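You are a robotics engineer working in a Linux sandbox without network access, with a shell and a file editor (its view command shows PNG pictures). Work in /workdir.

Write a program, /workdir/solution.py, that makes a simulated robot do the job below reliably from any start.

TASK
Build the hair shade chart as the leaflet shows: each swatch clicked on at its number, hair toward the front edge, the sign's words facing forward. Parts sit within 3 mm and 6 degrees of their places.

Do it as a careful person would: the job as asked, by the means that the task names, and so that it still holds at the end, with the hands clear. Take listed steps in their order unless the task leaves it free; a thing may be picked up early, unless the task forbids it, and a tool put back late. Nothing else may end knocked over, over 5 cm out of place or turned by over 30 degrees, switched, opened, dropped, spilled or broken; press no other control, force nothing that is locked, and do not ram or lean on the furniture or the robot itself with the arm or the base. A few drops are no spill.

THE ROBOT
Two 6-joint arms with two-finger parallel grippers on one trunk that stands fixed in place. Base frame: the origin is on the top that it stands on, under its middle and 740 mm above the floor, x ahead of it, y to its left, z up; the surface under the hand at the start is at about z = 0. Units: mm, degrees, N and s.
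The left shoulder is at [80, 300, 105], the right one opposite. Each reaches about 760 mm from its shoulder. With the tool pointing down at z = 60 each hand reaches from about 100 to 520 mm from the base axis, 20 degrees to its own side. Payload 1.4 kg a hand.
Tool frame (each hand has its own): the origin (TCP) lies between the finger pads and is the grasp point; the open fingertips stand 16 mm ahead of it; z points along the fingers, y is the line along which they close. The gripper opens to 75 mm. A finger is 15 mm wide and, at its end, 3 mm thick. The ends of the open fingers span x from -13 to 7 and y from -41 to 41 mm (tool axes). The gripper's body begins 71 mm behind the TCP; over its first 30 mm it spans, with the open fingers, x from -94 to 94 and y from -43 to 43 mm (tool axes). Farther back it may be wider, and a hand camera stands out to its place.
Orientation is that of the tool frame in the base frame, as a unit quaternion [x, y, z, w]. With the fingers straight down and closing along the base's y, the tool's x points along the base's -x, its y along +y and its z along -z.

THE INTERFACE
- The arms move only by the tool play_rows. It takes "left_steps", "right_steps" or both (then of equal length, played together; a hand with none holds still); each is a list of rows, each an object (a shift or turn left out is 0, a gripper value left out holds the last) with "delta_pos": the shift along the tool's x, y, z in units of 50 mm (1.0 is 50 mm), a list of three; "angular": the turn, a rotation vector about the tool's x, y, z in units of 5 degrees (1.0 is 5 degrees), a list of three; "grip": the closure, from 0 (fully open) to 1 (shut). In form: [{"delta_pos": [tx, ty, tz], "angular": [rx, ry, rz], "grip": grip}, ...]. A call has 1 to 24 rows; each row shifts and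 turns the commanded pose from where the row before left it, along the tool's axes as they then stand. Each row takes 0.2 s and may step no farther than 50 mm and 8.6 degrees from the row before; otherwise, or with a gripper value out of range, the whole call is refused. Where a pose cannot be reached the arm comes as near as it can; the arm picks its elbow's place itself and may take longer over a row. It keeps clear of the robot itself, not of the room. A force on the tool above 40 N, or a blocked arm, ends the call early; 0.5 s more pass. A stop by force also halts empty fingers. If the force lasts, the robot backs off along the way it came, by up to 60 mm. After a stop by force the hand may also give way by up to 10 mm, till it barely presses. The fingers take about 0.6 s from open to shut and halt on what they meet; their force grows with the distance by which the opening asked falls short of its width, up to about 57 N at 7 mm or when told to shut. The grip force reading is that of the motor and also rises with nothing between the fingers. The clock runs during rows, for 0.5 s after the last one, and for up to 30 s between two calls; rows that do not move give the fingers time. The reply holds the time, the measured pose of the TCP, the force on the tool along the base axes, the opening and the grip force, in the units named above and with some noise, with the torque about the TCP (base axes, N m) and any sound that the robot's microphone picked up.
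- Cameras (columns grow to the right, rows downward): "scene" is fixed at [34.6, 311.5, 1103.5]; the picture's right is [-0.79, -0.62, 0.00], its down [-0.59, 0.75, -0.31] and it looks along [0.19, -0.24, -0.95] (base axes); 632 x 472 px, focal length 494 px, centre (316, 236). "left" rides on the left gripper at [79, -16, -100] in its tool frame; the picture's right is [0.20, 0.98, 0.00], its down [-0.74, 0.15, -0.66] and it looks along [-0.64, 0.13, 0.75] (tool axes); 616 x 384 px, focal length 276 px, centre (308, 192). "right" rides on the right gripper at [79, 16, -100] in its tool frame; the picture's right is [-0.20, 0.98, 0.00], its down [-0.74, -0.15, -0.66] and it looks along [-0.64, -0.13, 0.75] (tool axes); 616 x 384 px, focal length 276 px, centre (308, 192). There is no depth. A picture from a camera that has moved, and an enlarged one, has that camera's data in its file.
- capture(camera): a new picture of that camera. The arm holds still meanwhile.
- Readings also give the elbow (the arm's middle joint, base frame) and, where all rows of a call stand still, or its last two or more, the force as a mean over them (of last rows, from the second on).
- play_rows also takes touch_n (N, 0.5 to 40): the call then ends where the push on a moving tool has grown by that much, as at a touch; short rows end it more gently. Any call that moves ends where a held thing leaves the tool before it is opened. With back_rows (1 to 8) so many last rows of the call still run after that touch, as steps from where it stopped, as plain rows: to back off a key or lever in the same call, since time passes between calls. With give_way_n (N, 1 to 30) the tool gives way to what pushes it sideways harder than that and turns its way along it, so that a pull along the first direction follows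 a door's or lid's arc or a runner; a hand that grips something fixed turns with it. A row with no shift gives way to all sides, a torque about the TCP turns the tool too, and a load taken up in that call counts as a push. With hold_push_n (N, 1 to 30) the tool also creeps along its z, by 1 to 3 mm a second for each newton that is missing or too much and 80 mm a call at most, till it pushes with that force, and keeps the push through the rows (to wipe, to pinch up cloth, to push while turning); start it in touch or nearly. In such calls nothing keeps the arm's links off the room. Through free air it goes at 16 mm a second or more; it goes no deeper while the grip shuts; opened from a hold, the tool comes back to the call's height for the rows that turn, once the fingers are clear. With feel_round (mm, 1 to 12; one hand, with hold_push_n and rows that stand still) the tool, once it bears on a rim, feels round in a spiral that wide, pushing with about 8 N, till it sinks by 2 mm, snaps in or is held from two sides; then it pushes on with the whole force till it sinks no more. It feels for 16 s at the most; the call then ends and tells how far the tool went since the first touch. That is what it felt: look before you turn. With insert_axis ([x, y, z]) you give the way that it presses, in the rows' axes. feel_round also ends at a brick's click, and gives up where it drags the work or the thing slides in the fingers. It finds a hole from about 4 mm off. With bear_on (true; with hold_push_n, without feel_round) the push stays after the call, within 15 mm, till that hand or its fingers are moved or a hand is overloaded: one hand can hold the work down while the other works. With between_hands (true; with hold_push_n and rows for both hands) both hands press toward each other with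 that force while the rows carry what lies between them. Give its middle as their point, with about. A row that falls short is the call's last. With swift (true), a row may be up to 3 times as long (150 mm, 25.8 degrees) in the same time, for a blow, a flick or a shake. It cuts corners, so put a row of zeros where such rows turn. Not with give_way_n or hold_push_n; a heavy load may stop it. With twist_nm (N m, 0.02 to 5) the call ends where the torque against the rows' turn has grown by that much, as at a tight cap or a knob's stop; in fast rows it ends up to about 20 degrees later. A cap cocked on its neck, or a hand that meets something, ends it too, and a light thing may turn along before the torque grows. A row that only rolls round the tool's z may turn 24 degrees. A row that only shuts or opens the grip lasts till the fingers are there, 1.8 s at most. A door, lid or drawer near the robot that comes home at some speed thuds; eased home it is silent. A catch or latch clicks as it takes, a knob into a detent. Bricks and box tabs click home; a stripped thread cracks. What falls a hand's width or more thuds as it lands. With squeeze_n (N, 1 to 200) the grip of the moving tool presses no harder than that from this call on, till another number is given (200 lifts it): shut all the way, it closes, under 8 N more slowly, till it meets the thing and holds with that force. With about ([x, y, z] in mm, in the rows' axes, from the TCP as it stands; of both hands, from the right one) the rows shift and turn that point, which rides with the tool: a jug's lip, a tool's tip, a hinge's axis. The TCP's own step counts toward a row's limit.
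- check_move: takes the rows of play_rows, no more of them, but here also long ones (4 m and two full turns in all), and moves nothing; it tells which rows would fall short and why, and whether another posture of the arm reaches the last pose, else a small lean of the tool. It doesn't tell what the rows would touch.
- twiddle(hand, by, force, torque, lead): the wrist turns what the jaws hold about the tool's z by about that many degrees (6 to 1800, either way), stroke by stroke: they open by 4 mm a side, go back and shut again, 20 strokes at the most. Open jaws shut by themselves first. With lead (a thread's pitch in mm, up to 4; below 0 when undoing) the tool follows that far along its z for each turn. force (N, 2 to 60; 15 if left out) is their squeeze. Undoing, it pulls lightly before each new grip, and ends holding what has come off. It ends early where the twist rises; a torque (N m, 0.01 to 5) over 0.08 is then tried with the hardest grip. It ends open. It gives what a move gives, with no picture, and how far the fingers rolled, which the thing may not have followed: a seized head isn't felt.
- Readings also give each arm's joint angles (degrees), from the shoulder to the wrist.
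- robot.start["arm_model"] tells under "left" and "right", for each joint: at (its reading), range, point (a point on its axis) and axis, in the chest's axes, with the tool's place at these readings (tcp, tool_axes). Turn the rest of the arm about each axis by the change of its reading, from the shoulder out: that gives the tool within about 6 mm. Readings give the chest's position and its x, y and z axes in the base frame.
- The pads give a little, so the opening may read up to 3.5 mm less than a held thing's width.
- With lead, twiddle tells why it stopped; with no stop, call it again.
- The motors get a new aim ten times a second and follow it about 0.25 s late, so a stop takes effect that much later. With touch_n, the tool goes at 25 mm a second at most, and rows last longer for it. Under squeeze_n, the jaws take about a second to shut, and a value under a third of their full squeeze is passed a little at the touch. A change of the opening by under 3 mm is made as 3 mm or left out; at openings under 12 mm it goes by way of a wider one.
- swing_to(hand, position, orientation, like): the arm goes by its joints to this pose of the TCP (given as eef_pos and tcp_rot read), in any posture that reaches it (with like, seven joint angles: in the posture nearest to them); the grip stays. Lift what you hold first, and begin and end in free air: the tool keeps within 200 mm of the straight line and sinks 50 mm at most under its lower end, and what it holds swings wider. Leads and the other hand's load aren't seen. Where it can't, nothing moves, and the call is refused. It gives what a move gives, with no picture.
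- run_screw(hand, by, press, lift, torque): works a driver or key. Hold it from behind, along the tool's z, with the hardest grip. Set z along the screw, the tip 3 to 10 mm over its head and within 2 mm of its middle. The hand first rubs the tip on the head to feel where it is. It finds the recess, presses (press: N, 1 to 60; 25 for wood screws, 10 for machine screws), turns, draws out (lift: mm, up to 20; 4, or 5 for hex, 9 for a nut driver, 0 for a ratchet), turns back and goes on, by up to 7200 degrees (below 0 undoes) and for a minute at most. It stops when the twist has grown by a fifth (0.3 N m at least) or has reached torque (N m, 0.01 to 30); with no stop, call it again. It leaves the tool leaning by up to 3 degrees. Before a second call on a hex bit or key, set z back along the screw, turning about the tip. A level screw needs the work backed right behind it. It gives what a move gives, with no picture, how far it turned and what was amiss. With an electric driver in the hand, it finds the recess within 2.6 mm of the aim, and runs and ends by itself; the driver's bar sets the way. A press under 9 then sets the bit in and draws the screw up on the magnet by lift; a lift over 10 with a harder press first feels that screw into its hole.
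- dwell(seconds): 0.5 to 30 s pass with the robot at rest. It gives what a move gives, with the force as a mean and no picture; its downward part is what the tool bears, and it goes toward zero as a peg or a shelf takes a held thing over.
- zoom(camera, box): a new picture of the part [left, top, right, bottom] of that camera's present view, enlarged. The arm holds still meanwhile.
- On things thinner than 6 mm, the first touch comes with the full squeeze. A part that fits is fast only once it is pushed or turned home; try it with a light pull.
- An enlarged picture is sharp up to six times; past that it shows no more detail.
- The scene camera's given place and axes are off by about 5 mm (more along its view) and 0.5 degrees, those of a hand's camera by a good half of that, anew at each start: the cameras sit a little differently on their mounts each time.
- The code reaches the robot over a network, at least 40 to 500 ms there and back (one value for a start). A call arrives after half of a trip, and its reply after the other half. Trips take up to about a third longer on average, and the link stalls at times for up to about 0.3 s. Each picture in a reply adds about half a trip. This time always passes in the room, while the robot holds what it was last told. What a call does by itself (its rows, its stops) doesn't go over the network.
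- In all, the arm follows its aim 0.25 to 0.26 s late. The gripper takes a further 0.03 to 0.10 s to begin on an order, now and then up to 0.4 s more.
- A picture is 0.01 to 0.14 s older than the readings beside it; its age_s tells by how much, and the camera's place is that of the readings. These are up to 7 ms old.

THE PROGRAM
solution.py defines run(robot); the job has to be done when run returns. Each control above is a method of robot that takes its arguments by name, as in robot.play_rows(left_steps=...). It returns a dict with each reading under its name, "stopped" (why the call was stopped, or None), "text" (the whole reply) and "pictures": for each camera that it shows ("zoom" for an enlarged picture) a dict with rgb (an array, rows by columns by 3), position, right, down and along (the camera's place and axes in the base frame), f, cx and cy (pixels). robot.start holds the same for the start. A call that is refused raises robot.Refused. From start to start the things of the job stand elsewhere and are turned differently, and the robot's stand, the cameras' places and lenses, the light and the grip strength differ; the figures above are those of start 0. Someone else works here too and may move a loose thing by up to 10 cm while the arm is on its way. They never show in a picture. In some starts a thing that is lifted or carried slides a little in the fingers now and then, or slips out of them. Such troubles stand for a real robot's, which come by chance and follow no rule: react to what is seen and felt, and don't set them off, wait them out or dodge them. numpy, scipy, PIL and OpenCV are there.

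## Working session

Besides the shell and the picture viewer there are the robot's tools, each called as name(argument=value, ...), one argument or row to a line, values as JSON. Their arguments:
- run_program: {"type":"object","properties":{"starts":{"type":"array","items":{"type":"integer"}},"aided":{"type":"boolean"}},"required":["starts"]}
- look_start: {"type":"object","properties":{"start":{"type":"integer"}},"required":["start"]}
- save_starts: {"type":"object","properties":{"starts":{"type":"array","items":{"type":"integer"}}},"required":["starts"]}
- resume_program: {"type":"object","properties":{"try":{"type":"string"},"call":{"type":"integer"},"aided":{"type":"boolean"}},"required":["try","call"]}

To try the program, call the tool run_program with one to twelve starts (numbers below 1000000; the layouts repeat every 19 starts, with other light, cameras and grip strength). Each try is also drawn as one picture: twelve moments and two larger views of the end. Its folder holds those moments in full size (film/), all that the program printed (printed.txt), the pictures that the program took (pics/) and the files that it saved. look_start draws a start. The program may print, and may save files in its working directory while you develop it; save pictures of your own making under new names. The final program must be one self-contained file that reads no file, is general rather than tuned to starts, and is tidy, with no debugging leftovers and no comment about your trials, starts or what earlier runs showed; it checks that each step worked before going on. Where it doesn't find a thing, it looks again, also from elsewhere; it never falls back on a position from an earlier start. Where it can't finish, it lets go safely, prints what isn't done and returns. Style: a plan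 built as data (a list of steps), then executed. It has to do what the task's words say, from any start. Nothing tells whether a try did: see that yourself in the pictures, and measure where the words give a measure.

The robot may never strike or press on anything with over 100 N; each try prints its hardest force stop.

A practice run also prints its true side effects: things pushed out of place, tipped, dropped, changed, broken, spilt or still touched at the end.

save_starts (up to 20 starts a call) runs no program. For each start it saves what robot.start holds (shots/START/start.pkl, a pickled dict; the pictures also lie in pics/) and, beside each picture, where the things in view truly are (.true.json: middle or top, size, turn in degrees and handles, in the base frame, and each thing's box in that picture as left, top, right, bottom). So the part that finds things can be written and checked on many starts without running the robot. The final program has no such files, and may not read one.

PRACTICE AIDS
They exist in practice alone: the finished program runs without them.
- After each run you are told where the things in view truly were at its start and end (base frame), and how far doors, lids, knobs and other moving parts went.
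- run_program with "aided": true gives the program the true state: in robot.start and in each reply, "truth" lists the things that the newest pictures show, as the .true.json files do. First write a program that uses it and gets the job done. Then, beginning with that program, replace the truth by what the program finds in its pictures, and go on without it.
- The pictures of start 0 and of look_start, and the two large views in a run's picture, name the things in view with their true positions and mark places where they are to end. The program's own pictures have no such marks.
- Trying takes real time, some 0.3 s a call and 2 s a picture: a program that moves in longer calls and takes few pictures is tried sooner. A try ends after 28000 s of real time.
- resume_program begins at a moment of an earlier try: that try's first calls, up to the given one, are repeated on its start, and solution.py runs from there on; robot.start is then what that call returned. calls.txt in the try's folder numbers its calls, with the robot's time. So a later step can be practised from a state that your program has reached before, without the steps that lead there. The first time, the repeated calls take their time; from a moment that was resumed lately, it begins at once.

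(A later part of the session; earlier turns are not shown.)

```bash
cd /workdir; cat src/a_geom.py src/b_shapes.py src/c_view.py
```

```text
import base64
import collections
import copy
import itertools
import zlib

import cv2
import numpy as np
from scipy.optimize import least_squares, linprog
from scipy.spatial.transform import Rotation

# ---------------------------------------------------------------- rigid motions (mm, degrees)


def rotv(v):
    """Rotation matrix of a rotation vector in radians."""
    v = np.asarray(v, float)
    a = np.sqrt(v @ v)
    if a < 1e-12:
        return np.eye(3)
    x, y, z = v / a
    K = np.array([[0, -z, y], [z, 0, -x], [-y, x, 0]])
    return np.eye(3) + np.sin(a) * K + (1 - np.cos(a)) * K @ K


def logr(R):
    return Rotation.from_matrix(R[:3, :3]).as_rotvec()


def Rx(deg):
    return rotv([np.radians(deg), 0, 0])


def Ry(deg):
    return rotv([0, np.radians(deg), 0])


def Rz(deg):
    return rotv([0, 0, np.radians(deg)])


def pose(R=None, p=(0, 0, 0)):
    T = np.eye(4)
    if R is not None:
        T[:3, :3] = R
    T[:3, 3] = p
    return T


def shift(x=0.0, y=0.0, z=0.0):
    return pose(None, (x, y, z))


def inv(T):
    return np.linalg.inv(T)


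def app(T, P):
    """Points moved by a pose, or by each of a stack of poses."""
    return np.asarray(P, float) @ np.swapaxes(T[..., :3, :3], -1, -2) + (T[:3, 3] if T.ndim == 2 else T[..., None, :3, 3])


def norm(v):
    return np.linalg.norm(v, axis=-1)


def unit(v):
    return v / np.maximum(np.linalg.norm(v, axis=-1, keepdims=True), 1e-9)


def wrap(deg):
    return (deg + 180) % 360 - 180


def yaw_of(T):
    return np.degrees(np.arctan2(T[1, 0] - T[0, 1], T[0, 0] + T[1, 1]))


def tilt_of(T):
    return np.degrees(np.arccos(np.clip(T[2, 2], -1, 1)))


def gap(A, B):
    """Distance and angle between two poses."""
    return norm(A[:3, 3] - B[:3, 3]), np.degrees(norm(logr(inv(A) @ B)))


def from_twist(x):
    """Pose of six numbers: a shift and a rotation vector in degrees."""
    return pose(rotv(np.radians(x[3:])), x[:3])


def to_twist(T):
    return np.r_[T[:3, 3], np.degrees(logr(T))]


def between(A, B, s):
    return pose(A[:3, :3] @ rotv(s * logr(inv(A) @ B)), A[:3, 3] + s * (B[:3, 3] - A[:3, 3]))


def turned_about(point, R):
    return pose(R, point - R @ point)


def grid(*axes):
    return np.stack(np.meshgrid(*axes, indexing="ij"), -1).reshape(-1, len(axes)).astype(float)


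DOWN = np.diag([-1.0, 1.0, -1.0])


# ---------------------------------------------------------------- shapes of the parts
# A part's frame has x toward the chart's back, y to its left and z up from its underside.


class Shape:
    """Boxes (x0, x1, y0, y1, z0, z1) and level circles (x, y, z, r), with points on their edges.

    Lines are (points, the way they face). Soft boxes hide and obstruct like the others but have no edges to look for.
    A tube runs along x through oval sections (x, half width, half height, z). It is less exact than the rest:
    an edge's direction is longer than 1 by the millimetres that the edge may be off.
    """

    def __init__(self, boxes, circles=(), soft=(), lines=(), tube=(), step=3.0, bevel=0.6):
        self.boxes = np.array(list(boxes) + list(soft), float).reshape(-1, 3, 2)
        self.lo, self.hi = self.boxes[:, :, 0].min(0), self.boxes[:, :, 1].max(0)
        self.corners = grid(*np.c_[self.lo, self.hi])
        eye, rows = np.eye(3), []
        for box in self.boxes[:len(boxes)]:
            for a, i, j in itertools.product(range(3), range(2), range(2)):
                b, c = (a + 1) % 3, (a + 2) % 3
                lo, hi = box[a, 0] + 1.2, box[a, 1] - 1.2
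                count = max(1, round(min((hi - lo) / step, 9 * np.sqrt(abs(hi - lo)) / step)))
                for s in lo + (hi - lo) * (np.arange(count) + 0.5) / count:
                    point = s * eye[a] + box[b, i] * eye[b] + box[c, j] * eye[c]
                    n1, n2 = (2 * i - 1) * eye[b], (2 * j - 1) * eye[c]
                    full = [self.holds(point + 0.2 * d, len(boxes)) for d in (n1 - n2, n2 - n1, n1 + n2)]
                    if not any(full):
                        rows.append(np.r_[point - bevel * (n1 + n2), eye[a], n1, n2, bevel])
                    elif full[2] and full[0] != full[1]:
                        rows.append(np.r_[point, eye[a], -n1 if full[0] else n1, -n2 if full[1] else n2, 0])
        for x, y, z, r in circles:
            for a in np.linspace(0, 2 * np.pi, max(12, round(6 * r / step)), endpoint=False):
                c, s = np.cos(a), np.sin(a)
                rows.append(np.r_[x + r * c, y + r * s, z, -s, c, 0, eye[2], eye[2], 0])
        for points, facing in lines:
            points = np.array(points, float)
            way = np.r_[0, np.cumsum(norm(np.diff(points, axis=0)))]
            for s in np.arange(step / 2, way[-1], step):
                a, b = (np.array([np.interp(s + d, way, axis) for axis in points.T]) for d in (-0.3, 0.3))
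                rows.append(np.r_[(a + b) / 2, unit(b - a), facing, facing, 0])
        self.skin = np.zeros((0, 1, 9))
        if tube:
            stations, *sizes = np.transpose(tube)
            x, a = np.meshgrid(np.arange(stations[0], stations[-1], 1.6 * step), np.radians(np.arange(0, 360, 6)), indexing="ij")
            wide, high, z = (np.interp(x, stations, size) for size in sizes)
            P = np.stack([x, wide * np.cos(a), z + high * np.sin(a)], -1)
            along, across = np.gradient(P, axis=(0, 1))
            self.skin = np.concatenate([P, 2.4 * unit(along), np.cross(along, across)], -1)
            rows += [np.r_[stations[0] - 1, y, z[0, 0] + high[0, 0] / 2, 2.4 * eye[1], eye[2], -eye[0], 0] for y in np.arange(-4, 4.1, 1)]
        self.edges = np.array(rows).reshape(-1, 13)

    def holds(self, point, count):
        boxes = self.boxes[:count]
        return bool(((point > boxes[:, :, 0]) & (point < boxes[:, :, 1])).all(1).any())

    def outline(self, eye):
        """The edges that face an eye, in the shape's frame: points, directions, and points just clear of them."""
        P, D, N1, N2, r = np.split(self.edges, [3, 6, 9, 12], axis=1)
        ray = unit(eye - P)
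        f1, f2 = (ray * N1).sum(1), (ray * N2).sum(1)
        mid, side = unit(N1 + N2), unit(np.cross(ray, D))
        side *= np.sign((side * mid).sum(1))[:, None]
        crease = np.minimum(f1, f2) > 0
        P = P + r * np.where(crease[:, None], mid, side)
        seen = np.where(crease, np.minimum(f1, f2) > 0.08, np.maximum(f1, f2) > 0)
        slant = ((eye - self.skin[..., :3]) * self.skin[..., 6:]).sum(-1)
        rim = self.skin[slant * np.roll(slant, 1, 1) < 0]
        rim[:, 6:] = rim[:, :3] + 18 * unit(eye - rim[:, :3])
        return np.hsplit(np.vstack([np.c_[P, D, P + 0.9 * mid][seen], rim]), 3)

    def hides(self, eye, P, grow=0.0):
        """Which points lie behind or within the shape, seen from an eye."""
        d = eye - P
        d = 1 / np.where(np.abs(d) < 1e-9, 1e-9, d)[:, None]
        a = (self.boxes[:, :, 0] - grow - P[:, None]) * d
        b = (self.boxes[:, :, 1] + grow - P[:, None]) * d
        near, far = np.minimum(a, b).max(2), np.maximum(a, b).min(2)
        return ((near < far) & (far > 0) & (near < 1)).any(1)

    def distance(self, P):
        """Signed distance of points to the shape."""
        d = np.maximum(self.boxes[:, :, 0] - P[:, None], P[:, None] - self.boxes[:, :, 1])
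        return (norm(np.maximum(d, 0)) + np.minimum(d.max(2), 0)).min(1)


def block(x, y, dx, dy, z0, z1):
    return (x - dx / 2, x + dx / 2, y - dy / 2, y + dy / 2, z0, z1)


def frame_of(x, y, dx, dy, wall, z0, z1):
    """The four walls of a rectangular rim."""
    return ([block(x + s * (dx - wall) / 2, y, wall, dy, z0, z1) for s in (-1, 1)]
            + [block(x, y + s * (dy - wall) / 2, dx - 2 * wall, wall, z0, z1) for s in (-1, 1)])


# ---------------------------------------------------------------- pictures and edge fitting


def tones(rgb):
    """Lightness and two colour differences, on a log scale."""
    return np.log(rgb + 0.08) @ np.float32([[1 / 3, 1, 0], [1 / 3, -1, -1], [1 / 3, 0, 1]])


class View:
    """One picture with its camera's pose T and a mask of what the robot itself covers."""

    BINS = 8

    def __init__(self, pic):
        self.rgb = np.ascontiguousarray(pic["rgb"], np.uint8)
        self.f, self.c = float(pic["f"]), np.array([pic["cx"], pic["cy"]], float) - 0.5
        U, _, V = np.linalg.svd(np.c_[pic["right"], pic["down"], pic["along"]])
        self.T = pose(U @ V, pic["position"])
        self.size = np.array(self.rgb.shape[1::-1])
        self.covered = np.zeros(self.rgb.shape[:2], np.uint8)
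        self.soft = cv2.GaussianBlur(self.rgb.astype(np.float32), (0, 0), 0.7)
        bright = self.soft[::4, ::4].reshape(-1, 3)
        bright = bright[(bright.min(1) > 0.8 * bright.max(1)) & (bright.min(1) > 60) & (bright.max(1) < 250)]
        cast = np.median(bright / bright.mean(1, keepdims=True), 0) if len(bright) else np.ones(3)
        self.white = (cast * np.clip(np.percentile(self.soft[::4, ::4].min(2), 97), 180, 245)).astype(np.float32)
        self._edge_maps, self._likeness = None, {}

    def around(self, P, border=40):
        """The part of this view that shows some points."""
        uv = self.project(P)
        u0, v0 = np.clip(uv.min(0) - border, 0, self.size - 20).astype(int)
        u1, v1 = np.clip(uv.max(0) + border, (u0 + 20, v0 + 20), self.size).astype(int)
        part = copy.copy(self)
        part.rgb, part.soft, part.covered = (a[v0:v1, u0:u1].copy() for a in (self.rgb, self.soft, self.covered))
        part.c, part.size = self.c - (u0, v0), np.array([u1 - u0, v1 - v0])
        part._edge_maps, part._likeness = None, {}
        return part

    def project(self, P):
        Q = app(inv(self.T), P)
        return Q[..., :2] / np.maximum(Q[..., 2:], 1e-3) * self.f + self.c

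    def onto(self, uv, z):
        """Where pixels meet the level plane at height z."""
        uv = (np.asarray(uv, float) - self.c) / self.f
        d = np.concatenate([uv, np.ones_like(uv[..., :1])], -1) @ self.T[:3, :3].T
        return self.T[:3, 3] + d * (z - self.T[2, 3]) / d[..., 2:]

    def shows(self, uv, border=3):
        inside = ((uv > border) & (uv < self.size - 1 - border)).all(-1)
        ij = np.clip(np.rint(uv), 0, self.size - 1).astype(int)
        return inside & (self.covered[ij[..., 1], ij[..., 0]] == 0)

    def cover(self, P, grow=3):
        """Masks the convex hull of some points."""
        hull = cv2.convexHull(np.clip(self.project(P), -2e4, 2e4).astype(np.int32))
        cv2.fillConvexPoly(self.covered, hull, 1)
        cv2.polylines(self.covered, [hull], True, 1, max(1, int(2 * grow)))

    def colours(self, uv, image=None):
        image = self.soft if image is None else image
        flat = np.clip(uv, -1e4, 1e4).astype(np.float32).reshape(-1, 2)
        count = len(flat)
        flat = np.resize(flat, (count // 1000 + 1, 1000, 2))
        out = cv2.remap(image, flat, None, cv2.INTER_LINEAR, borderMode=cv2.BORDER_REPLICATE)
        return out.reshape((-1,) + image.shape[2:])[:count].reshape(uv.shape[:-1] + image.shape[2:])

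    def likeness(self, colour, scale):
        """How much each pixel looks like a colour, from 0 to 1. The scale is in pixels a millimetre."""
        if colour not in self._likeness:
            if colour == INK:
                grey = (self.soft / self.white).max(2)
                stroke, patch = (cv2.getStructuringElement(cv2.MORPH_ELLIPSE, (2 * int(r * scale) + 3,) * 2) for r in (1.8, 5.5))
                paper = cv2.morphologyEx(grey, cv2.MORPH_CLOSE, stroke)
                broad = cv2.morphologyEx(paper, cv2.MORPH_OPEN, patch) > 0.6
                like = np.minimum(1, 12 * cv2.GaussianBlur(np.maximum(paper - grey - 0.03, 0) * broad, (0, 0), 2.5 * scale))
            else:
                if "tones" not in self._likeness:
                    self._likeness["tones"] = tones(self.soft / self.white)
                light, a, b = tones(np.float32(colour))
                strength, hue = np.hypot(a, b), np.arctan2(b, a)
                spread = (0.9 if colour == GOLD else 0.3 + 0.15 * min(strength, 1), 0.06 + 0.36 * strength, 0.05 + 0.15 * strength)
                M = (Rx(np.degrees(hue)) / spread).astype(np.float32)
                miss = (self._likeness["tones"] - np.float32([light, a, b])) @ M
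                like = cv2.GaussianBlur(1 / (1 + np.einsum("ijk,ijk->ij", miss, miss) / 6) ** 3, (0, 0), 1.2 * scale)
            self._likeness[colour] = like
        return self._likeness[colour]

    def faces(self, T, points, normal):
        """How well (0 to 1) some points on a face of a part can be seen."""
        slant = unit(app(inv(T), self.T[:3, 3]) - points.mean(0)) @ normal
        return np.clip(4 * slant - 0.4, 0, 1) * self.shows(self.project(app(T, points))).mean()

    def reads(self, T, points, normal, darkness):
        """How well a face shows a print."""
        uv, weight = self.project(app(T, points)), self.faces(T, points, normal)
        seen = self.shows(uv)
        if weight < 0.2:
            return 0.0
        grey, darkness = self.colours(uv[seen]).mean(1), darkness[seen]
        return weight * (unit(grey.mean() - grey) @ unit(darkness - darkness.mean()) - 0.3)

    def contrast(self, T, points, normal, aside):
        """How well some points of a face stand out from those on both sides of them."""
        mid, left, right = (np.log(self.colours(self.project(app(T, points + s * np.array(aside)))) + 15) for s in (0, 1, -1))
        step = np.median(np.minimum(norm(mid - left), norm(mid - right)) - 0.5 * norm(left - right))
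        return self.faces(T, points, normal) * (np.clip(step / 0.5, 0, 1) - 0.3)

    def edge_maps(self):
        """For each direction, every pixel's distance to the nearest edge of that direction."""
        if self._edge_maps is None:
            image = 12 * np.sqrt(cv2.GaussianBlur(self.soft, (0, 0), 0.9) + 12)
            gx, gy = cv2.Sobel(image, cv2.CV_32F, 1, 0), cv2.Sobel(image, cv2.CV_32F, 0, 1)
            best = (gx ** 2 + gy ** 2).argmax(2)[..., None]
            gx, gy = (np.take_along_axis(g, best, 2)[..., 0] for g in (gx, gy))
            thin = cv2.Canny((8 * gx).astype(np.int16), (8 * gy).astype(np.int16), 90, 170, L2gradient=True) > 0
            angle = np.arctan2(gy, gx) / np.pi * self.BINS
            half = self.BINS / 2
            self._edge_maps = np.stack([
                cv2.distanceTransform((~(thin & (np.abs((angle - k + half) % self.BINS - half) < 1.1))).astype(np.uint8),
                                      cv2.DIST_L2, 3) for k in range(self.BINS)])
        return self._edge_maps

    def edge_gaps(self, uv, normal):
        """How far each pixel is from an edge that runs across its normal."""
        bins = np.rint(np.arctan2(normal[..., 1], normal[..., 0]) / np.pi * self.BINS).astype(int) % self.BINS
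        ij = np.clip(np.rint(uv), 0, self.size - 1).astype(int)
        return self.edge_maps()[bins, ij[..., 1], ij[..., 0]]

    def outline(self, parts, blockers=()):
        """Edge points and directions of (shape, pose) pairs that nothing hides."""
        eye, found = self.T[:3, 3], []
        for shape, T in parts:
            P, D, Q = shape.outline(app(inv(T), eye))
            found.append(np.c_[app(T, P), D @ T[:3, :3].T, app(T, Q)])
        E = np.vstack(found)
        E = E[(np.abs(self.project(E[:, :3]) - self.size / 2) < self.size / 2 + 60).all(1)]
        for group, grow in ((parts, 0.0), (blockers, 1.5)):
            for shape, T in group:
                E = E[~shape.hides(app(inv(T), eye), app(inv(T), E[:, 6:]), grow)]
        return E[:, :3], E[:, 3:6]

    def normals(self, P, D):
        uv = self.project(P)
        along = unit(self.project(P + 0.1 * D) - uv)
        return uv, along[..., ::-1] * [-1, 1]

    def crossings(self, uv, normal, reach):
        """Offsets and strengths (0 to 1) of the edges met along each point's normal."""
        steps = np.arange(-reach - 2, reach + 3.0)
        along = normal[:, ::-1] * [1, -1]
        at = (uv[:, None, None] + steps[:, None, None] * normal[:, None, None]
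              + np.array([-1.5, 0, 1.5])[:, None] * along[:, None, None])
        profile = self.colours(at).mean(2)
        slope = norm(profile[:, 2:] - profile[:, :-2])
        a, b, c = slope[:, :-2], slope[:, 1:-1], slope[:, 2:]
        peak = (b > a) & (b >= c)
        offset = steps[2:-2] + np.where(peak, 0.5 * (a - c) / np.minimum(a - 2 * b + c, -1e-6), 0)
        level = b ** 2 / (profile[:, 2:-2].mean(2) + 12)
        return offset, peak * (level > 0.25) * level / (level + 1.5)


class Fit:
    """How far some parts must be moved (a world motion) to lie on the edges of the pictures."""

    def __init__(self, move, twist, score, count, cov):
        self.move, self.twist, self.score, self.count, self.cov = move, twist, score, count, cov


def refine(views, outlines, frame, sigma, twist, widths=(4.0, 2.5, 1.5, 1.0, 0.8)):
    """Draws outlines onto edges. The twist is taken in the frame and held near zero by sigma."""
    prior, back = np.diag(1 / np.maximum(sigma, 1e-3) ** 2), inv(frame)
    twist, H, hits, count = np.array(twist, float), prior, 0.0, 0
    for width in widths:
        move, rows = frame @ from_twist(twist) @ back, []
        centre = app(move, frame[:3, 3])
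        for view, (P, D) in zip(views, outlines):
            P = app(move, P)
            uv, normal = view.normals(P, D @ move[:3, :3].T)
            ok = view.shows(uv)
            if ok.sum() < 4:
                continue
            P, uv, normal = P[ok], uv[ok], normal[ok]
            Q = app(inv(view.T), P)
            pull = np.c_[normal, -(normal * Q[:, :2]).sum(1) / Q[:, 2]] * view.f / Q[:, 2:] @ view.T[:3, :3].T
            J = np.c_[pull @ frame[:3, :3], np.radians(np.cross(P - centre, pull) @ frame[:3, :3])]
            rows.append((J, np.maximum(width, (norm(D[ok]) - 1) * view.f / Q[:, 2]), *view.crossings(uv, normal, int(2.5 * width + 2))))
        if not rows:
            return Fit(np.eye(4), np.zeros(6), 0.0, 0, np.linalg.inv(prior))
        J, slack, offset, strength = (np.concatenate(column) for column in zip(*rows))
        step, index = np.zeros(6), np.arange(len(J))
        for _ in range(4):
            miss = offset - (J @ step)[:, None]
            weight = strength * np.exp(-0.5 * (miss / slack[:, None]) ** 2)
            pick = weight.argmax(1)
            w = weight[index, pick] / (1.5 * slack) ** 2
            H = J.T @ (J * w[:, None]) + prior
            step = np.linalg.solve(H, J.T @ (w * offset[index, pick]) - prior @ twist)
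        twist += step
        hits, count = weight[index, pick].sum(), len(J)
    return Fit(frame @ from_twist(twist) @ back, twist, hits / max(count, 1), count, np.linalg.inv(H))


def fit(views, parts, frame, sigma, blockers=(), tries=1500, keep=6):
    """Searches the motions that sigma allows for the one that best lays the parts on the edges."""
    sigma, back = np.array(sigma, float), inv(frame)
    outlines = [view.outline(parts, blockers) for view in views]
    rng = np.random.default_rng(0)
    probes = []
    for view, (P, D) in zip(views, outlines):
        uv, normal = view.normals(P, D)
        some = rng.permutation(np.flatnonzero(view.shows(uv)))[:160]
        probes.append((view, app(back, P[some]), normal[some]))

    def rate(twists, width):
        turns = Rotation.from_rotvec(twists[:, 3:], degrees=True).as_matrix()
        total = np.zeros(len(twists))
        for view, P, normal in probes:
            uv = view.project(app(frame, P @ turns.transpose(0, 2, 1) + twists[:, None, :3]))
            total += np.where(view.shows(uv), np.maximum(0, 1 - view.edge_gaps(uv, normal) / width), 0.2).sum(1)
        return total

    seeds = [np.zeros(6)]
    if tries:
        twists = rng.normal(size=(tries, 6)) * sigma
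        twists = twists[np.argsort(-rate(twists, 10))[:3 * keep]]
        for spread, width in ((0.4, 8), (0.25, 6), (0.15, 4)):
            brood = twists[:, None] + spread * sigma * rng.normal(size=(len(twists), 30, 6))
            brood[:, 0] = twists
            marks = rate(brood.reshape(-1, 6), width).reshape(len(twists), -1)
            twists = brood[np.arange(len(twists)), marks.argmax(1)][np.argsort(-marks.max(1))]
        seeds += list(twists[:keep])
    fits = [refine(views, outlines, frame, sigma, seed) for seed in seeds]
    most = max(f.count for f in fits)
    best = max(fits, key=lambda f: (f.score * f.count + 0.25 * (most - f.count)) / max(most, 1)
               - 0.002 * ((f.twist / np.maximum(sigma, 1e-3)) ** 2).sum())
    moved = [(shape, best.move @ T) for shape, T in parts]
    outlines = [(app(inv(best.move), P), D @ best.move[:3, :3])
                for P, D in (view.outline(moved, blockers) for view in views)]
    return refine(views, outlines, frame, sigma, best.twist, (2.0, 1.2, 0.8, 0.8))


def stitch(whole, tiles, scale):
    """Joins enlarged pictures of one camera into a single large one, in the tones of the whole picture."""
    height, width = (int(n * scale) for n in whole["rgb"].shape[:2])
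    coarse = cv2.resize(np.asarray(whole["rgb"], np.uint8), (width, height), interpolation=cv2.INTER_CUBIC)
    out = dict(whole, rgb=coarse.copy(), f=whole["f"] * scale, cx=whole["cx"] * scale, cy=whole["cy"] * scale)
    for pic in tiles:
        k = out["f"] / pic["f"]
        M = np.array([[k, 0, out["cx"] - 0.5 - k * (pic["cx"] - 3.5)], [0, k, out["cy"] - 0.5 - k * (pic["cy"] - 3.5)]])
        rgb = np.asarray(pic["rgb"], np.uint8)[3:-3, 3:-3]
        same = cv2.warpAffine(coarse, M, rgb.shape[1::-1], flags=cv2.WARP_INVERSE_MAP, borderMode=cv2.BORDER_REPLICATE)
        wanted, found = (cv2.blur(cv2.blur(np.float32(image), (81, 81)), (81, 81)) + 1 for image in (same, rgb))
        cv2.warpAffine(np.uint8(np.clip(rgb * wanted / found, 0, 255)), M, (width, height), out["rgb"], borderMode=cv2.BORDER_TRANSPARENT)
    return out
```

```bash
cd /workdir; mkdir -p /tmp/keep; for f in 010_start2/c0359 010_start9/c0192 010_start9/c0317 010_start9/c0396; do ls -la runs/$f.pkl; mv runs/$f.pkl runs/$f.keep; done; rm runs/010_start*/c0*.pkl runs/010_start*/c1*.pkl 2>/dev/null; for f in 010_start2/c0359 010_start9/c0192 010_start9/c0317 010_start9/c0396; do mv runs/$f.keep runs/$f.pkl; done; du -sh runs; cut -c1-260 src/d_parts.py; cat src/e_find.py
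```

```text
-rw-r--r-- 1 agent agent 194691401 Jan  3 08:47 runs/010_start2/c0359.pkl
-rw-r--r-- 1 agent agent 284803566 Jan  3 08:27 runs/010_start9/c0192.pkl
-rw-r--r-- 1 agent agent 301672020 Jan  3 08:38 runs/010_start9/c0317.pkl
-rw-r--r-- 1 agent agent 313607326 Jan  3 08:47 runs/010_start9/c0396.pkl
1.8G	runs


# ---------------------------------------------------------------- the things of the job


def ink(text):
    """Unpacks the darkness (0 to 3) of a print, row by row."""
    return np.frombuffer(zlib.decompress(base64.b64decode(text)), np.uint8).astype(float)


NUMBER_INK = ink(
    "eNrNWO2S4yAMQ+b93/kC/pIN+XE7t712ZrdJXMBYlmwyxo8+APja7yAyJZ7L+sCu55T40SQDcsQz4JnJLaMaxtWwroohHRlvI/A2Ajqf+/hsam9t"
    "ecX7mNvLbeAN6vUOxTbhJXDjsx9CioCyHZ5ArZDM3BPBsbEF4+EIgqNg//ZNjt7fdgdGmQ1rGloDPtX2b7pb+8eia2x45tSNVXfZS91gBSGA+jgi"
    "LygRODu9EppJWRlR0J1LMuoJQ9m5ZzsRLHmwL5AZMAtT2u3FgFytGjKr9JmQi56Oz3V6tW4idfY+wikgviDfw6i/hdZzOBGFg4kURsW2BE5DtAZQ"
    "6tvfya9tmM3gI+QwrGVtZmWw4bP9MSc1yZLn4HB/edw7oxCMoupjeYXgCsD6n4ZxUKuP0AFuoDVsPYyQPoNZFIKcOw2kolHmiGo0FUZKnxu8FK2p"
    "e40q0if4GqguhEYjPVOo6vycmexc7rhklNInxAJOhqCHqCFrUfKGqpeHHb1HcdlGUlCsm0AYBgGFusHkX+faf2RdLZZ5syVjynmjGhM6HzJUy5JV"
    "BLkVsqgOC5A55exeUEoGG6aQeFEFaoUsa5b4CG9Q0l3zyh+Gi55Jlxp1TelPat9FB0ujJ1uYIojc4oaSyZHtg/pmEAZlRAHnQolCHLNciK5skfFi"
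    "MOmjIsXShzJtlb4K1KebCYaGLlCEGnzu4SAio1yLiQRdACom4A6baGCPIr7ElfWspEM5oBGeRQxuz03j0DrDEIpQCU5Yko/ZKIVsj1vR+H3pE0ka"
    "gQ9LsUWkdMGZMzX4xRBfVsFLx9GQtkAldUY3iFwMNpXXGYzea6OvoVkSvaiUbkmx0hNHrGZrY5QUbYrzOzgBtEh9/5BuobU+mk7KGeG21uVLGUXl"
    "R7hKJFR8LGotYXv9cfZ2lWntwFSGtDXOQ5z5PAW9f1R1pREi49DgqkDZo57B/gdQnfLaZI1OjZnU+0xUUhTwzG0Gc5Px47JU8TPmZP9SWkN600Cd"
    "yLBXDaeBT7e0OPBisBxUpdbjVklea86p3wHyBIGfU+oP+4sNdg==").reshape(12, -1)
SIGN_INK = ink(
    "eNq1UwGOwzAIw+b/f74Yk1u6rGt3uqFKSRNsDIGIUwMRl8bV6RUC4PAZdoI5Dc4Dgi8CM3EgHuGvibmKxE6s6zpcuHiDeOAY76Toeifm55XYpCCQ"
    "iof+C/2vYrB4Yu6CBQpXEJkMPIseJVbu9bH0Z8KMVSZ6ndfhDAVi1RZGYFet4FWz9h2K/TozmB6XpuqMCjQWvXz5pNx2YnRz0I4lONpdx1rD9F3Q"
    "kbw9K7K/Ay9gASLObHWuhBKkEVRSmY9+qINynluh1yID/bxOhTYrFrGHZzmtgcou7dHwJNlxvAKPURG+m6L6ASsm4GznDQ79etWpedf1I8OdMfmL"
    "8YvEX6nEPqE3EBsD8A8yfjvqB21vA0w=")

# The leaflet's chart, back row first: the strip's place, its rail's colour and, from the left, each shade's
# number, dot colour and hair colour. Colours are shares of white.
CHART = {
    "natural": (64, (.60, .47, .43), [
        ("1.0", (.24, .23, .24), (.10, .09, .09)), ("4.0", (.39, .30, .27), (.19, .13, .10)),
        ("7.0", (.88, .73, .51), (.61, .46, .30)), ("10.0", (1.0, .98, .92), (.82, .77, .66))]),
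    "warm": (-20, (1.0, .66, .43), [
        ("5.6", (.76, .29, .28), (.37, .08, .07)), ("6.4", (.98, .52, .32), (.70, .30, .16)),
        ("8.3", (1.0, .85, .41), (.70, .49, .19)), ("9.5", (1.0, .78, .85), (.80, .48, .56))]),
    "fashion": (-104, (.58, .43, .80), [
        ("V2", (.48, .31, .79), (.21, .10, .38)), ("B1", (.30, .40, .91), (.16, .24, .58)),
        ("T3", (.31, .78, .80), (.11, .44, .45)), ("S1", (.82, .84, .88), (.42, .43, .46))]),
}
COLUMNS = (78, 26, -26, -78)
WHITE, INK, GOLD, GREEN, WOOD = (.95, .95, .95), "ink", (.62, .52, .25), (.34, .45, .37), (.80, .70, .52)
SLATE, SOOT, PURPLE = (.40, .40, .41), (.30, .27, .27), (.22, .14, .38)
UP, BELOW, FRONT = (0, 0, 1), (0, 0, -1), (-1, 0, 0)
BASE_TOP, PLATE, PEG_X, SOCKET_X, SOCKET_Y, SLOT_FOOT = 16, 4.2, 13, 127.8, 100, 16
PINS = [(row[0] - 4, y) for row in CHART.values() for y in (-109, 109)]


def facing(points, normal):
    return np.c_[points, np.tile(normal, (len(points), 1))]


def coat(box, inset=2.5, step=9):
    """Points with their normals on all faces of a box."""
    box, faces = np.reshape(box, (3, 2)), []
    spans = [np.linspace(lo + inset, hi - inset, max(2, round((hi - lo) / step))) for lo, hi in box]
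    for a, side in itertools.product(range(3), range(2)):
        faces.append(facing(grid(*spans[:a], [box[a, side]], *spans[a + 1:]), (2 * side - 1) * np.eye(3)[a]))
    return np.vstack(faces)


class Entry:
    """One stage of fitting a part: it is aimed at the first pose on the base, coming from some way in front of it,
    and is then led through the others.

    The probes are points of the part. They are aimed within some millimetres in x and y, and the part has gone in
    if they end less than `under` above their final height. If not, the stage is tried again with the next nudge.
    """

    RING = np.array([(0, 0), (0, 0), (-1, 0), (0, 1), (0, -1), (1, 0), (-1.4, 1.4), (-1.4, -1.4), (1.4, 1.4), (1.4, -1.4)])
    LINE = np.outer([0, 0, 1, -1, 0.5, -0.5, 2, -2, 1.5, -1.5, 3, -3, 4, -4], (1, 0))

    def __init__(self, poses, probes, within, under, nudges, in_front=0):
        self.poses, self.probes, self.within, self.under = np.array(poses), probes, within, under
        self.nudges, self.in_front = nudges, in_front


class Thing:
    """Something on the table, with its pose T once it has been found.

    paint: (colour, points with normals). stances: the ways it can lie, of which the first `usual` are likely.
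    rests: the ways it may be set down. pinches: (point, closing axis, width). seat: its place on the base.
    """

    stances = rests = [np.eye(3)]
    pinches, seat, clicks = (), None, False
    swivel, usual, proof, grip_step, rest_fee = 180, 1, 1.1, 7.5, 1

    def __init__(self, name):
        self.name, self.T, self.clues, self.blunders = name, None, [], []
        self.seated = self.clicked = self.stuck = False

    def marks(self, view, T):
        """How well the fine detail agrees with a pose: above 0 for, below 0 against."""
        return 0.0

    def twins(self):
        """The motions that leave its outer form as it is."""
        return [np.eye(4)]

    def seen_at(self, T, view):
        """Takes a new pose, turned the way that the fine detail in the last few views speaks for."""
        clues = [(view, T)] + self.clues[:3]
        twin = max(self.twins(), key=lambda twin: sum(0.6 ** age * self.marks(v, P @ twin) for age, (v, P) in enumerate(clues)))
        self.T, self.clues = T @ twin, [(v, P @ twin) for v, P in clues]


class Base(Thing):
    swivel = 40
    shape = Shape([block(0, 0, 296, 260, 0, 14), block(0, 0, 292, 256, 14, BASE_TOP)]
                  + [wall for s in (-1, 1) for wall in frame_of(SOCKET_X, s * SOCKET_Y, 26.6, 26.6, 3.9, BASE_TOP, 28)],
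                  [(x, y, z, r) for x, y in PINS for z, r in ((29, 2.6), (27.3, 4), (BASE_TOP, 4))],
                  [block(x, y, 6, 6, BASE_TOP, 28.8) for x, y in PINS], bevel=0.2)
    paint = [(SLATE, facing(grid(np.linspace(-141, 141, 8), np.linspace(-123, 123, 8), [BASE_TOP]), UP))]


class Tray(Thing):
    swivel, proof = 40, 0.85
    shape = Shape([block(0, 0, 318, 266, 0, 6)], bevel=0.3,
                  lines=[(grid([-153.6, 153.6], [-127.6, 127.6], [6])[[0, 1, 3, 2, 0]], UP)])
    paint = [(colour, facing(np.r_[grid([-x, x], np.linspace(-y, y, 7), [6]), grid(np.linspace(-x, x, 9), [-y, y], [6])], UP))
             for colour, x, y in ((GREEN, 148, 123), (WOOD, 156.3, 130.3))]


class Leaflet(Thing):
    """Its frame lies in the leaning sheet, at the middle of the lower edge."""

    swivel, stances, proof = 20, [Ry(-60)], 0.85
    shape = Shape([(0, 300, -210, 210, -1, 0)], soft=[(0, 300, -205, 205, -9, -1)], bevel=0.1,
                  lines=[(grid([x], [-201, 201], [0]), UP) for x in (94, 182, 269)])
    paint = [(SOOT, facing(grid([25, 45, 65], [10, 40, -110, -140], [0]), UP)),
             (SLATE, facing(grid([125, 215], [151, 50, -50, -151], [0]), UP)),
             (WHITE, facing(grid([15, 50, 85, 110, 140, 195, 230], [-192, 92, 110, 192], [0]), UP))]


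class Strip(Thing):
    shape = Shape([block(0, 0, 80, 240, 0, PLATE), (24.2, 40, -120, 120, PLATE, 20)]
                  + [block(PEG_X, y, 10, 10, PLATE, 11.2) for y in COLUMNS],
                  [(-4, y, PLATE, 4.5) for y in (-109, 109)] + [(-19, y, PLATE + 0.1, 9) for y in COLUMNS], bevel=0.75)
    pinches = [((32.1, y, 12.5), 0, 15.8) for y in (0, -52, 52)]
    middle = np.array([14, 0, 6])

    def __init__(self, row):
        super().__init__(row + " strip")
        x, rail, shades = CHART[row]
        self.seat = shift(x, 0, BASE_TOP)
        self.entries = [Entry([shift(z=z) @ self.seat for z in (16.5, -5)], grid([-4], [-109, 109], [0]), 1, 5, 1.6 * Entry.RING)]
        self.paint = ([(rail, facing(grid([29, 36], [-113, -52, 0, 52, 113], [20]), UP)),
                       (WHITE, facing(grid([-34, -10], [-97, -52, 0, 52, 97], [PLATE]), UP))]
                      + [(dot, facing(grid([-23, -15], [y - 4, y + 4], [PLATE]), UP)) for y, (_, dot, _) in zip(COLUMNS, shades)])


class Swatch(Thing):
    clicks, proof = True, 1.45
    stances = [np.eye(3), Rx(90), Rx(-90), Rx(180), Ry(90)]
    rests = [np.eye(3), Ry(90)]
    shape = Shape([block(0, 0, 19, 22, 0, 17)], soft=[(-40, -16, -11, 11, 0, 11), (-16, -9, -8, 8, 0, 11), (-48, -40, -7, 7, 0, 5)],
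                  lines=[(grid([-5.2, 5.2], [-5.2, 5.2], [0])[[0, 1, 3, 2, 0]], BELOW)],
                  tube=[(-50, 4.9, 2.6, 3), (-46, 7, 3.7, 3.3), (-40, 9.4, 4.5, 3.9), (-34, 11.1, 5, 4.8), (-28, 11.6, 5.4, 5.5),
                        (-20, 10.8, 5.6, 5.9), (-15, 9.3, 5.1, 6.3), (-10, 6.9, 4.4, 6.8)], step=1.5, bevel=0.7)
    pinches = [((x, 0, 9.5), 1, 22) for x in (-1, -4)] + [((0, 0, 8.5), 2, 17), ((-28, 0, 6.5), 1, 22)]
    middle = np.array([-12, 0, 8])

    def __init__(self, row, column):
        x, _, shades = CHART[row]
        number, _, hair = shades[column]
        super().__init__("swatch " + number)
        self.seat = shift(x + PEG_X, COLUMNS[column], BASE_TOP + PLATE)
        self.entries = [Entry([shift(z=z) @ self.seat for z in (10.5, -7)], np.zeros((1, 3)), 0.8, 2.5, 1.4 * Entry.RING, 4)]
        self.number = NUMBER_INK[4 * list(CHART).index(row) + column]
        self.paint = [(hair, coat((-44, -15, -7, 7, 2, 9))), (INK, facing(grid([0], [-3, 0, 3], [17]), UP)),
                      (WHITE, coat(self.shape.boxes[0], 2))]

    def marks(self, view, T):
        label, underside = grid(np.linspace(6, -6, 17), np.linspace(9, -9, 25), [17]), grid(*[np.linspace(-7.5, 7.5, 5)] * 2, [0])
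        return view.reads(T, label, UP, self.number) + 0.6 * view.reads(T, underside, BELOW, 1.0 * (np.abs(underside).max(1) < 5))


class Post(Thing):
    """Its slot opens toward its own -y. It goes in leaning: one corner dips into the socket and is drawn to its walls."""

    stances, usual = [np.eye(3), Ry(90)], 2
    rests = [np.eye(3)] + [Ry(90) @ Rz(turn) for turn in (0, 90, 180, 270)]
    shape = Shape([block(0, 0, 18, 18, 0, SLOT_FOOT), (-9, 9, -3, 9, SLOT_FOOT, 70),
                   (-9, -2.7, -9, -3, SLOT_FOOT, 70), (2.7, 9, -9, -3, SLOT_FOOT, 70)], step=1.8, bevel=0.7)
    paint = [(GOLD, coat(block(0, 0, 18, 18, 0, 70)))]
    pinches = [((0, 0, z), axis, 18) for z in (54, 40, 16) for axis in (0, 1)]
    middle = np.array([0, 0, 35])

    def __init__(self, name, side):
        super().__init__(name)
        socket, facing_in = shift(SOCKET_X, side * SOCKET_Y, BASE_TOP), pose(Rz(90 - 90 * side))
        self.seat = socket @ facing_in
        way = [socket @ shift(-out, side * out, z) @ turned_about((-9, 9 * side, 0), Ry(-lean) @ Rx(-side * lean)) @ facing_in
               for out, z, lean in ((-3, 15, 6), (-3, 8, 6), (5, 6, 6), (5, 3, 5), (3, 1, 1), (0, -5, 0))]
        self.entries = [Entry(way, np.zeros((1, 3)), 1.3, 4, 1.6 * Entry.RING)]

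    def twins(self):
        return [turned_about(self.middle, Rx(flip) @ Rz(turn)) for flip in (0, 180) for turn in (0, 90, 180, 270)]

    def marks(self, view, T):
        side = view.contrast(T, grid([0], [-9], np.linspace(22, 64, 8)), (0, -1, 0), (5.8, 0, 0))
        foot = view.contrast(T, grid([0], [-9], [4, 7, 10]), (0, -1, 0), (5.8, 0, 0))
        end = view.contrast(T, grid([-1, 1], [-7, -5], [70]), UP, (5.8, 0, 0))
        return 0.5 * side + 0.5 * end - 0.5 * max(foot, 0)


class Sign(Thing):
    """It goes in one corner at a time, the right one first."""

    grip_step, rest_fee = 3.75, 5
    seat = shift(SOCKET_X, 0, BASE_TOP + SLOT_FOOT)
    stances = [np.eye(3), Ry(90), Ry(-90)]
    shape = Shape([block(0, 0, 4, 192, 0, 62)], lines=[([(-2, -95, 9), (-2, 95, 9)], FRONT)], bevel=0.3)
    paint = [(PURPLE, facing(grid([-2], [-90, -50, -25, 0, 25, 50, 90], [5]), FRONT)),
             (INK, facing(grid([-2], np.linspace(-75, 75, 11), [33]), FRONT)),
             (WHITE, np.vstack([facing(grid([2 * s], np.linspace(-90, 90, 7), [18, 57]), (s, 0, 0)) for s in (-1, 1)]))]
    pinches = [((0, y, 52), 0, 4) for y in sorted(range(-70, 71, 10), key=abs)]
    middle = np.array([0, 0, 31])

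    def __init__(self, name):
        super().__init__(name)
        right, left = corners = grid([0], [-96, 96], [0])
        way = [self.seat @ shift(0, y, z) @ turned_about(right, Rx(roll))
               for y, z, roll in ((2, 57.5, 5), (2, 45, 5), (-2, 44, 4), (-2, 41, 1), (0, 30, 0), (0, -4, 0))]
        self.entries = [Entry(way[:2], [right], (0.5, 1.2), 50, 0.9 * Entry.LINE),
                        Entry(way[2:4], [left], (0.5, 1.2), 50, 0.9 * Entry.LINE),
                        Entry(way[4:], corners, 2, 4, 1.5 * Entry.RING)]

    def marks(self, view, T):
        return view.reads(T, grid([-2], np.linspace(52, 18, 18), np.linspace(88, -88, 89))[:, [0, 2, 1]], FRONT, SIGN_INK)


# ---------------------------------------------------------------- finding things

TABLE = np.array([[70, -600], [660, 680]])


class Relief:
    """The height of the table and of some (shape, pose) pairs on it, in cells of a millimetre."""

    ORIGIN, SIZE = np.array([-100, -700]), np.array([900, 1450])

    def __init__(self, parts):
        heights = np.zeros(self.SIZE, np.float32)
        for shape, T in parts:
            for box in shape.boxes:
                corners = app(T, grid(*box))
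                cells = corners[:, :2] - self.ORIGIN
                lo = np.clip(cells.min(0), 0, self.SIZE - 1).astype(int)
                hi = np.clip(cells.max(0) + 2, lo + 1, self.SIZE).astype(int)
                mask = np.zeros(hi - lo, np.uint8)
                cv2.fillConvexPoly(mask, cv2.convexHull(np.rint(cells - lo)[:, ::-1].astype(np.int32)), 1)
                x, y = np.ogrid[lo[0]:hi[0], lo[1]:hi[1]]
                top = np.full(mask.shape, corners[:, 2].max())
                for n in (T[:3, :3] * np.sign(T[2, :3])).T[np.abs(T[2, :3]) > 0.3]:
                    top = np.minimum(top, ((corners @ n).max() - n[:2] @ self.ORIGIN - n[0] * x - n[1] * y) / n[2])
                heights[x, y] = np.maximum(heights[x, y], top * mask)
        self.maps = {0: (10 * heights).astype(np.int16)}

    def under(self, P, margin=0):
        """The greatest height within a margin of each point."""
        if margin not in self.maps:
            self.maps[margin] = cv2.dilate(self.maps[0], cv2.getStructuringElement(cv2.MORPH_ELLIPSE, (2 * margin + 1,) * 2))
        ij = np.clip(P[..., :2] - self.ORIGIN + 0.5, 0, self.SIZE - 1).astype(int)
        return self.maps[margin][ij[..., 0], ij[..., 1]] / 10

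    def clearance(self, P, margin):
        return (P[..., 2] - self.under(P, margin)).min(-1)


def rested(thing, T, floor):
    """The poses in which a level thing may come to rest on what lies under it: level, or tipped over an edge."""
    centre = app(T, thing.middle)
    P = app(T, grid(*np.linspace(thing.shape.lo + 1e-3, thing.shape.hi - 1e-3, 9).T))
    P = P[P[:, 2] < P[:, 2].min() + 0.1]
    ground = floor.under(centre[:2] + 0.92 * (P[:, :2] - centre[:2]))
    planes = [(ground.max(), 0, 0)]
    if np.ptp(ground) > 1:
        planes.append(linprog([1, 0, 0], -np.c_[np.ones(len(P)), P[:, :2] - centre[:2]], -ground,
                              bounds=[(None, None)] + [(-0.4, 0.4)] * 2).x)
        planes.append((np.median(ground), 0, 0))
    return [pose(rotv([dy, -dx, 0]), np.r_[centre[:2], z]) @ shift(*-centre[:2], -P[0, 2]) @ T
            for z, dx, dy in np.unique(np.round(planes, 3), axis=0)]


def paint_scores(view, thing, R, p):
    """How well the colours of a picture agree with each of many poses."""
    scale = view.f / norm(p.mean(0) - view.T[:3, 3])
    toward = (unit(view.T[:3, 3] - p)[:, None] @ R)[:, 0]
    total = 0
    for colour, points in thing.paint:
        uv = view.project(points[:, :3] @ R.transpose(0, 2, 1) + p[:, None])
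        like = np.where(view.shows(uv, 0), view.colours(uv, view.likeness(colour, scale)), 0.25)
        weight = np.maximum(toward @ points[:, 3:].T, 0) * np.maximum(R[:, 2] @ points[:, 3:].T, 0.35)
        total += np.sqrt(((like * weight).sum(1) + 0.004) / (weight.sum(1) + 0.01))
    return (total / len(thing.paint)) ** 2


def edge_scores(view, shape, R, p, slack):
    """How near to edges of the picture a shape's own come in each of many poses. The slack is in millimetres."""
    P, D, N1, N2, _ = np.split(np.random.default_rng(0).permutation(shape.edges)[:70], [3, 6, 9, 12], axis=1)
    uv, ahead = (view.project(Q @ R.transpose(0, 2, 1) + p[:, None]) for Q in (P, P + D))
    toward = (unit(view.T[:3, 3] - p)[:, None] @ R)[:, 0]
    width = 1.5 + slack * view.f / norm(view.T[:3, 3] - p)[:, None]
    near = np.maximum(0, 1 - view.edge_gaps(uv, (ahead - uv)[..., ::-1] * [-1, 1]) / width)
    weight = np.maximum(toward @ N1.T, toward @ N2.T) > 0
    return (np.where(view.shows(uv), near, 0.15) * weight).sum(1) / (weight.sum(1) + 1)


def guesses(view, thing, area, stances, floor, keep):
    """Level poses within an area at which the picture has a thing's colours and edges, the best first."""
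    rng = np.random.default_rng(0)
    stances = np.array(stances)
    lifts = -(thing.shape.corners @ stances.transpose(0, 2, 1))[:, :, 2].min(1)
    centre = thing.shape.boxes[0].mean(1)
    reach = norm(thing.shape.hi - thing.shape.lo) / 2
    stride = 2 + 0.08 * reach

    def poses(X):
        stance = X[:, 3].astype(int)
        R = Rotation.from_rotvec(np.outer(X[:, 2], UP), degrees=True).as_matrix() @ stances[stance]
        return R, np.c_[X[:, :2] - (R @ centre)[:, :2], lifts[stance] + floor.under(X)]

    def best_apart(X, scores, limit):
        X, kept = X[np.argsort(-scores)], []
        while len(X) and len(kept) < limit:
            kept.append(X[0])
            X = X[(norm(X[:, :2] - X[0, :2]) > 1.5 * stride) | (np.abs(wrap(X[:, 2] - X[0, 2])) > 20) | (X[:, 3] != X[0, 3])]
        return np.array(kept)

    def proposals(colour, points, count):
        chance = view.colours(spots, view.likeness(colour, scale)).astype(float) ** 6 * view.shows(spots) + 1e-15
        uv = spots[rng.choice(len(spots), count, p=chance / chance.sum())]
        X = np.c_[view.onto(uv, 15)[:, :2], rng.uniform(-1, 1, count) * thing.swivel, rng.integers(len(stances), size=count)]
        R, p = poses(X)
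        point = (R @ points[rng.integers(len(points), size=count), :3, None])[:, :, 0] + p
        X[:, :2] = np.clip(X[:, :2] + (view.onto(uv, point[:, 2:]) - point)[:, :2], *area)
        return X

    spots = view.project(np.c_[rng.uniform(*area, (100000, 2)), np.full(100000, 15)])
    scale = view.f / norm(np.r_[area.mean(0), 0] - view.T[:3, 3])
    X = np.vstack([proposals(colour, points, 8000 // len(thing.paint[:2])) for colour, points in thing.paint[:2]])
    scores = paint_scores(view, thing, *poses(X))
    for spread, parents in ((1, 16), (0.6, 12), (0.4, 6), (0.25, 3), (0.12, 2)):
        X = best_apart(X, scores, parents * keep)
        noise = rng.normal(size=(len(X), 40, 4)) * (stride, stride, np.degrees(stride / reach), 0)
        X = np.vstack([X, (X[:, None] + spread * noise).reshape(-1, 4)])
        R, p = poses(X)
        scores = paint_scores(view, thing, R, p) + edge_scores(view, thing.shape, R, p, 0.6 * spread * stride)
    return [pose(R, p) for R, p in zip(*poses(best_apart(X, scores, keep)))]


class Sighting:
    """A thing's pose as fitted to a view, with the evidence of colours, edges and fine detail."""

    def __init__(self, view, thing, T, sigma, blockers=(), axes=None, tries=300):
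        border = 3 * max(sigma[:3]) * view.f / norm(T[:3, 3] - view.T[:3, 3]) + 15
        self.view = view.around(app(T, thing.shape.corners), border)
        frame = pose(None, app(T, thing.shape.boxes[0].mean(1))) if axes is None else axes
        self.fit = fit([self.view], [(thing.shape, T)], frame, sigma, blockers, tries, 3)
        self.T, self.edges = self.fit.move @ T, self.fit.score
        self.paint, self.marks = self.looks_like(thing)
        self.score = self.paint + self.edges + 0.5 * self.marks

    def looks_like(self, thing):
        return (paint_scores(self.view, thing, self.T[None, :3, :3], self.T[None, :3, 3])[0],
                max(thing.marks(self.view, self.T @ twin) for twin in thing.twins()))


def search(view, thing, area, floor, blockers=(), keep=6):
    """The likeliest sighting of a thing within an area."""
    found, loose = [], 1.5 + 0.012 * norm(thing.shape.hi - thing.shape.lo)
    for tried, stance in enumerate(thing.stances, 1):
        for guess in guesses(view, thing, area, [stance], floor, keep):
            found += [Sighting(view, thing, T, (loose, loose, 0, 0, 0, 14 / loose), blockers)
                      for T in (rested(thing, guess, floor) if thing.pinches else [guess])]
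            found.sort(key=lambda seen: -seen.score)
            if found[0].score > thing.proof + 0.35:
                break
        if tried >= thing.usual and found[0].score > thing.proof + 0.1:
            return found[0]
    leaning = [Sighting(view, thing, seen.T, (3, 3, 2, *[24 / loose] * 3), blockers, tries=1500) for seen in found[:3] if thing.pinches]
    return max(found[:1] + leaning, key=lambda seen: seen.score - 0.1 * (seen in leaning))
```

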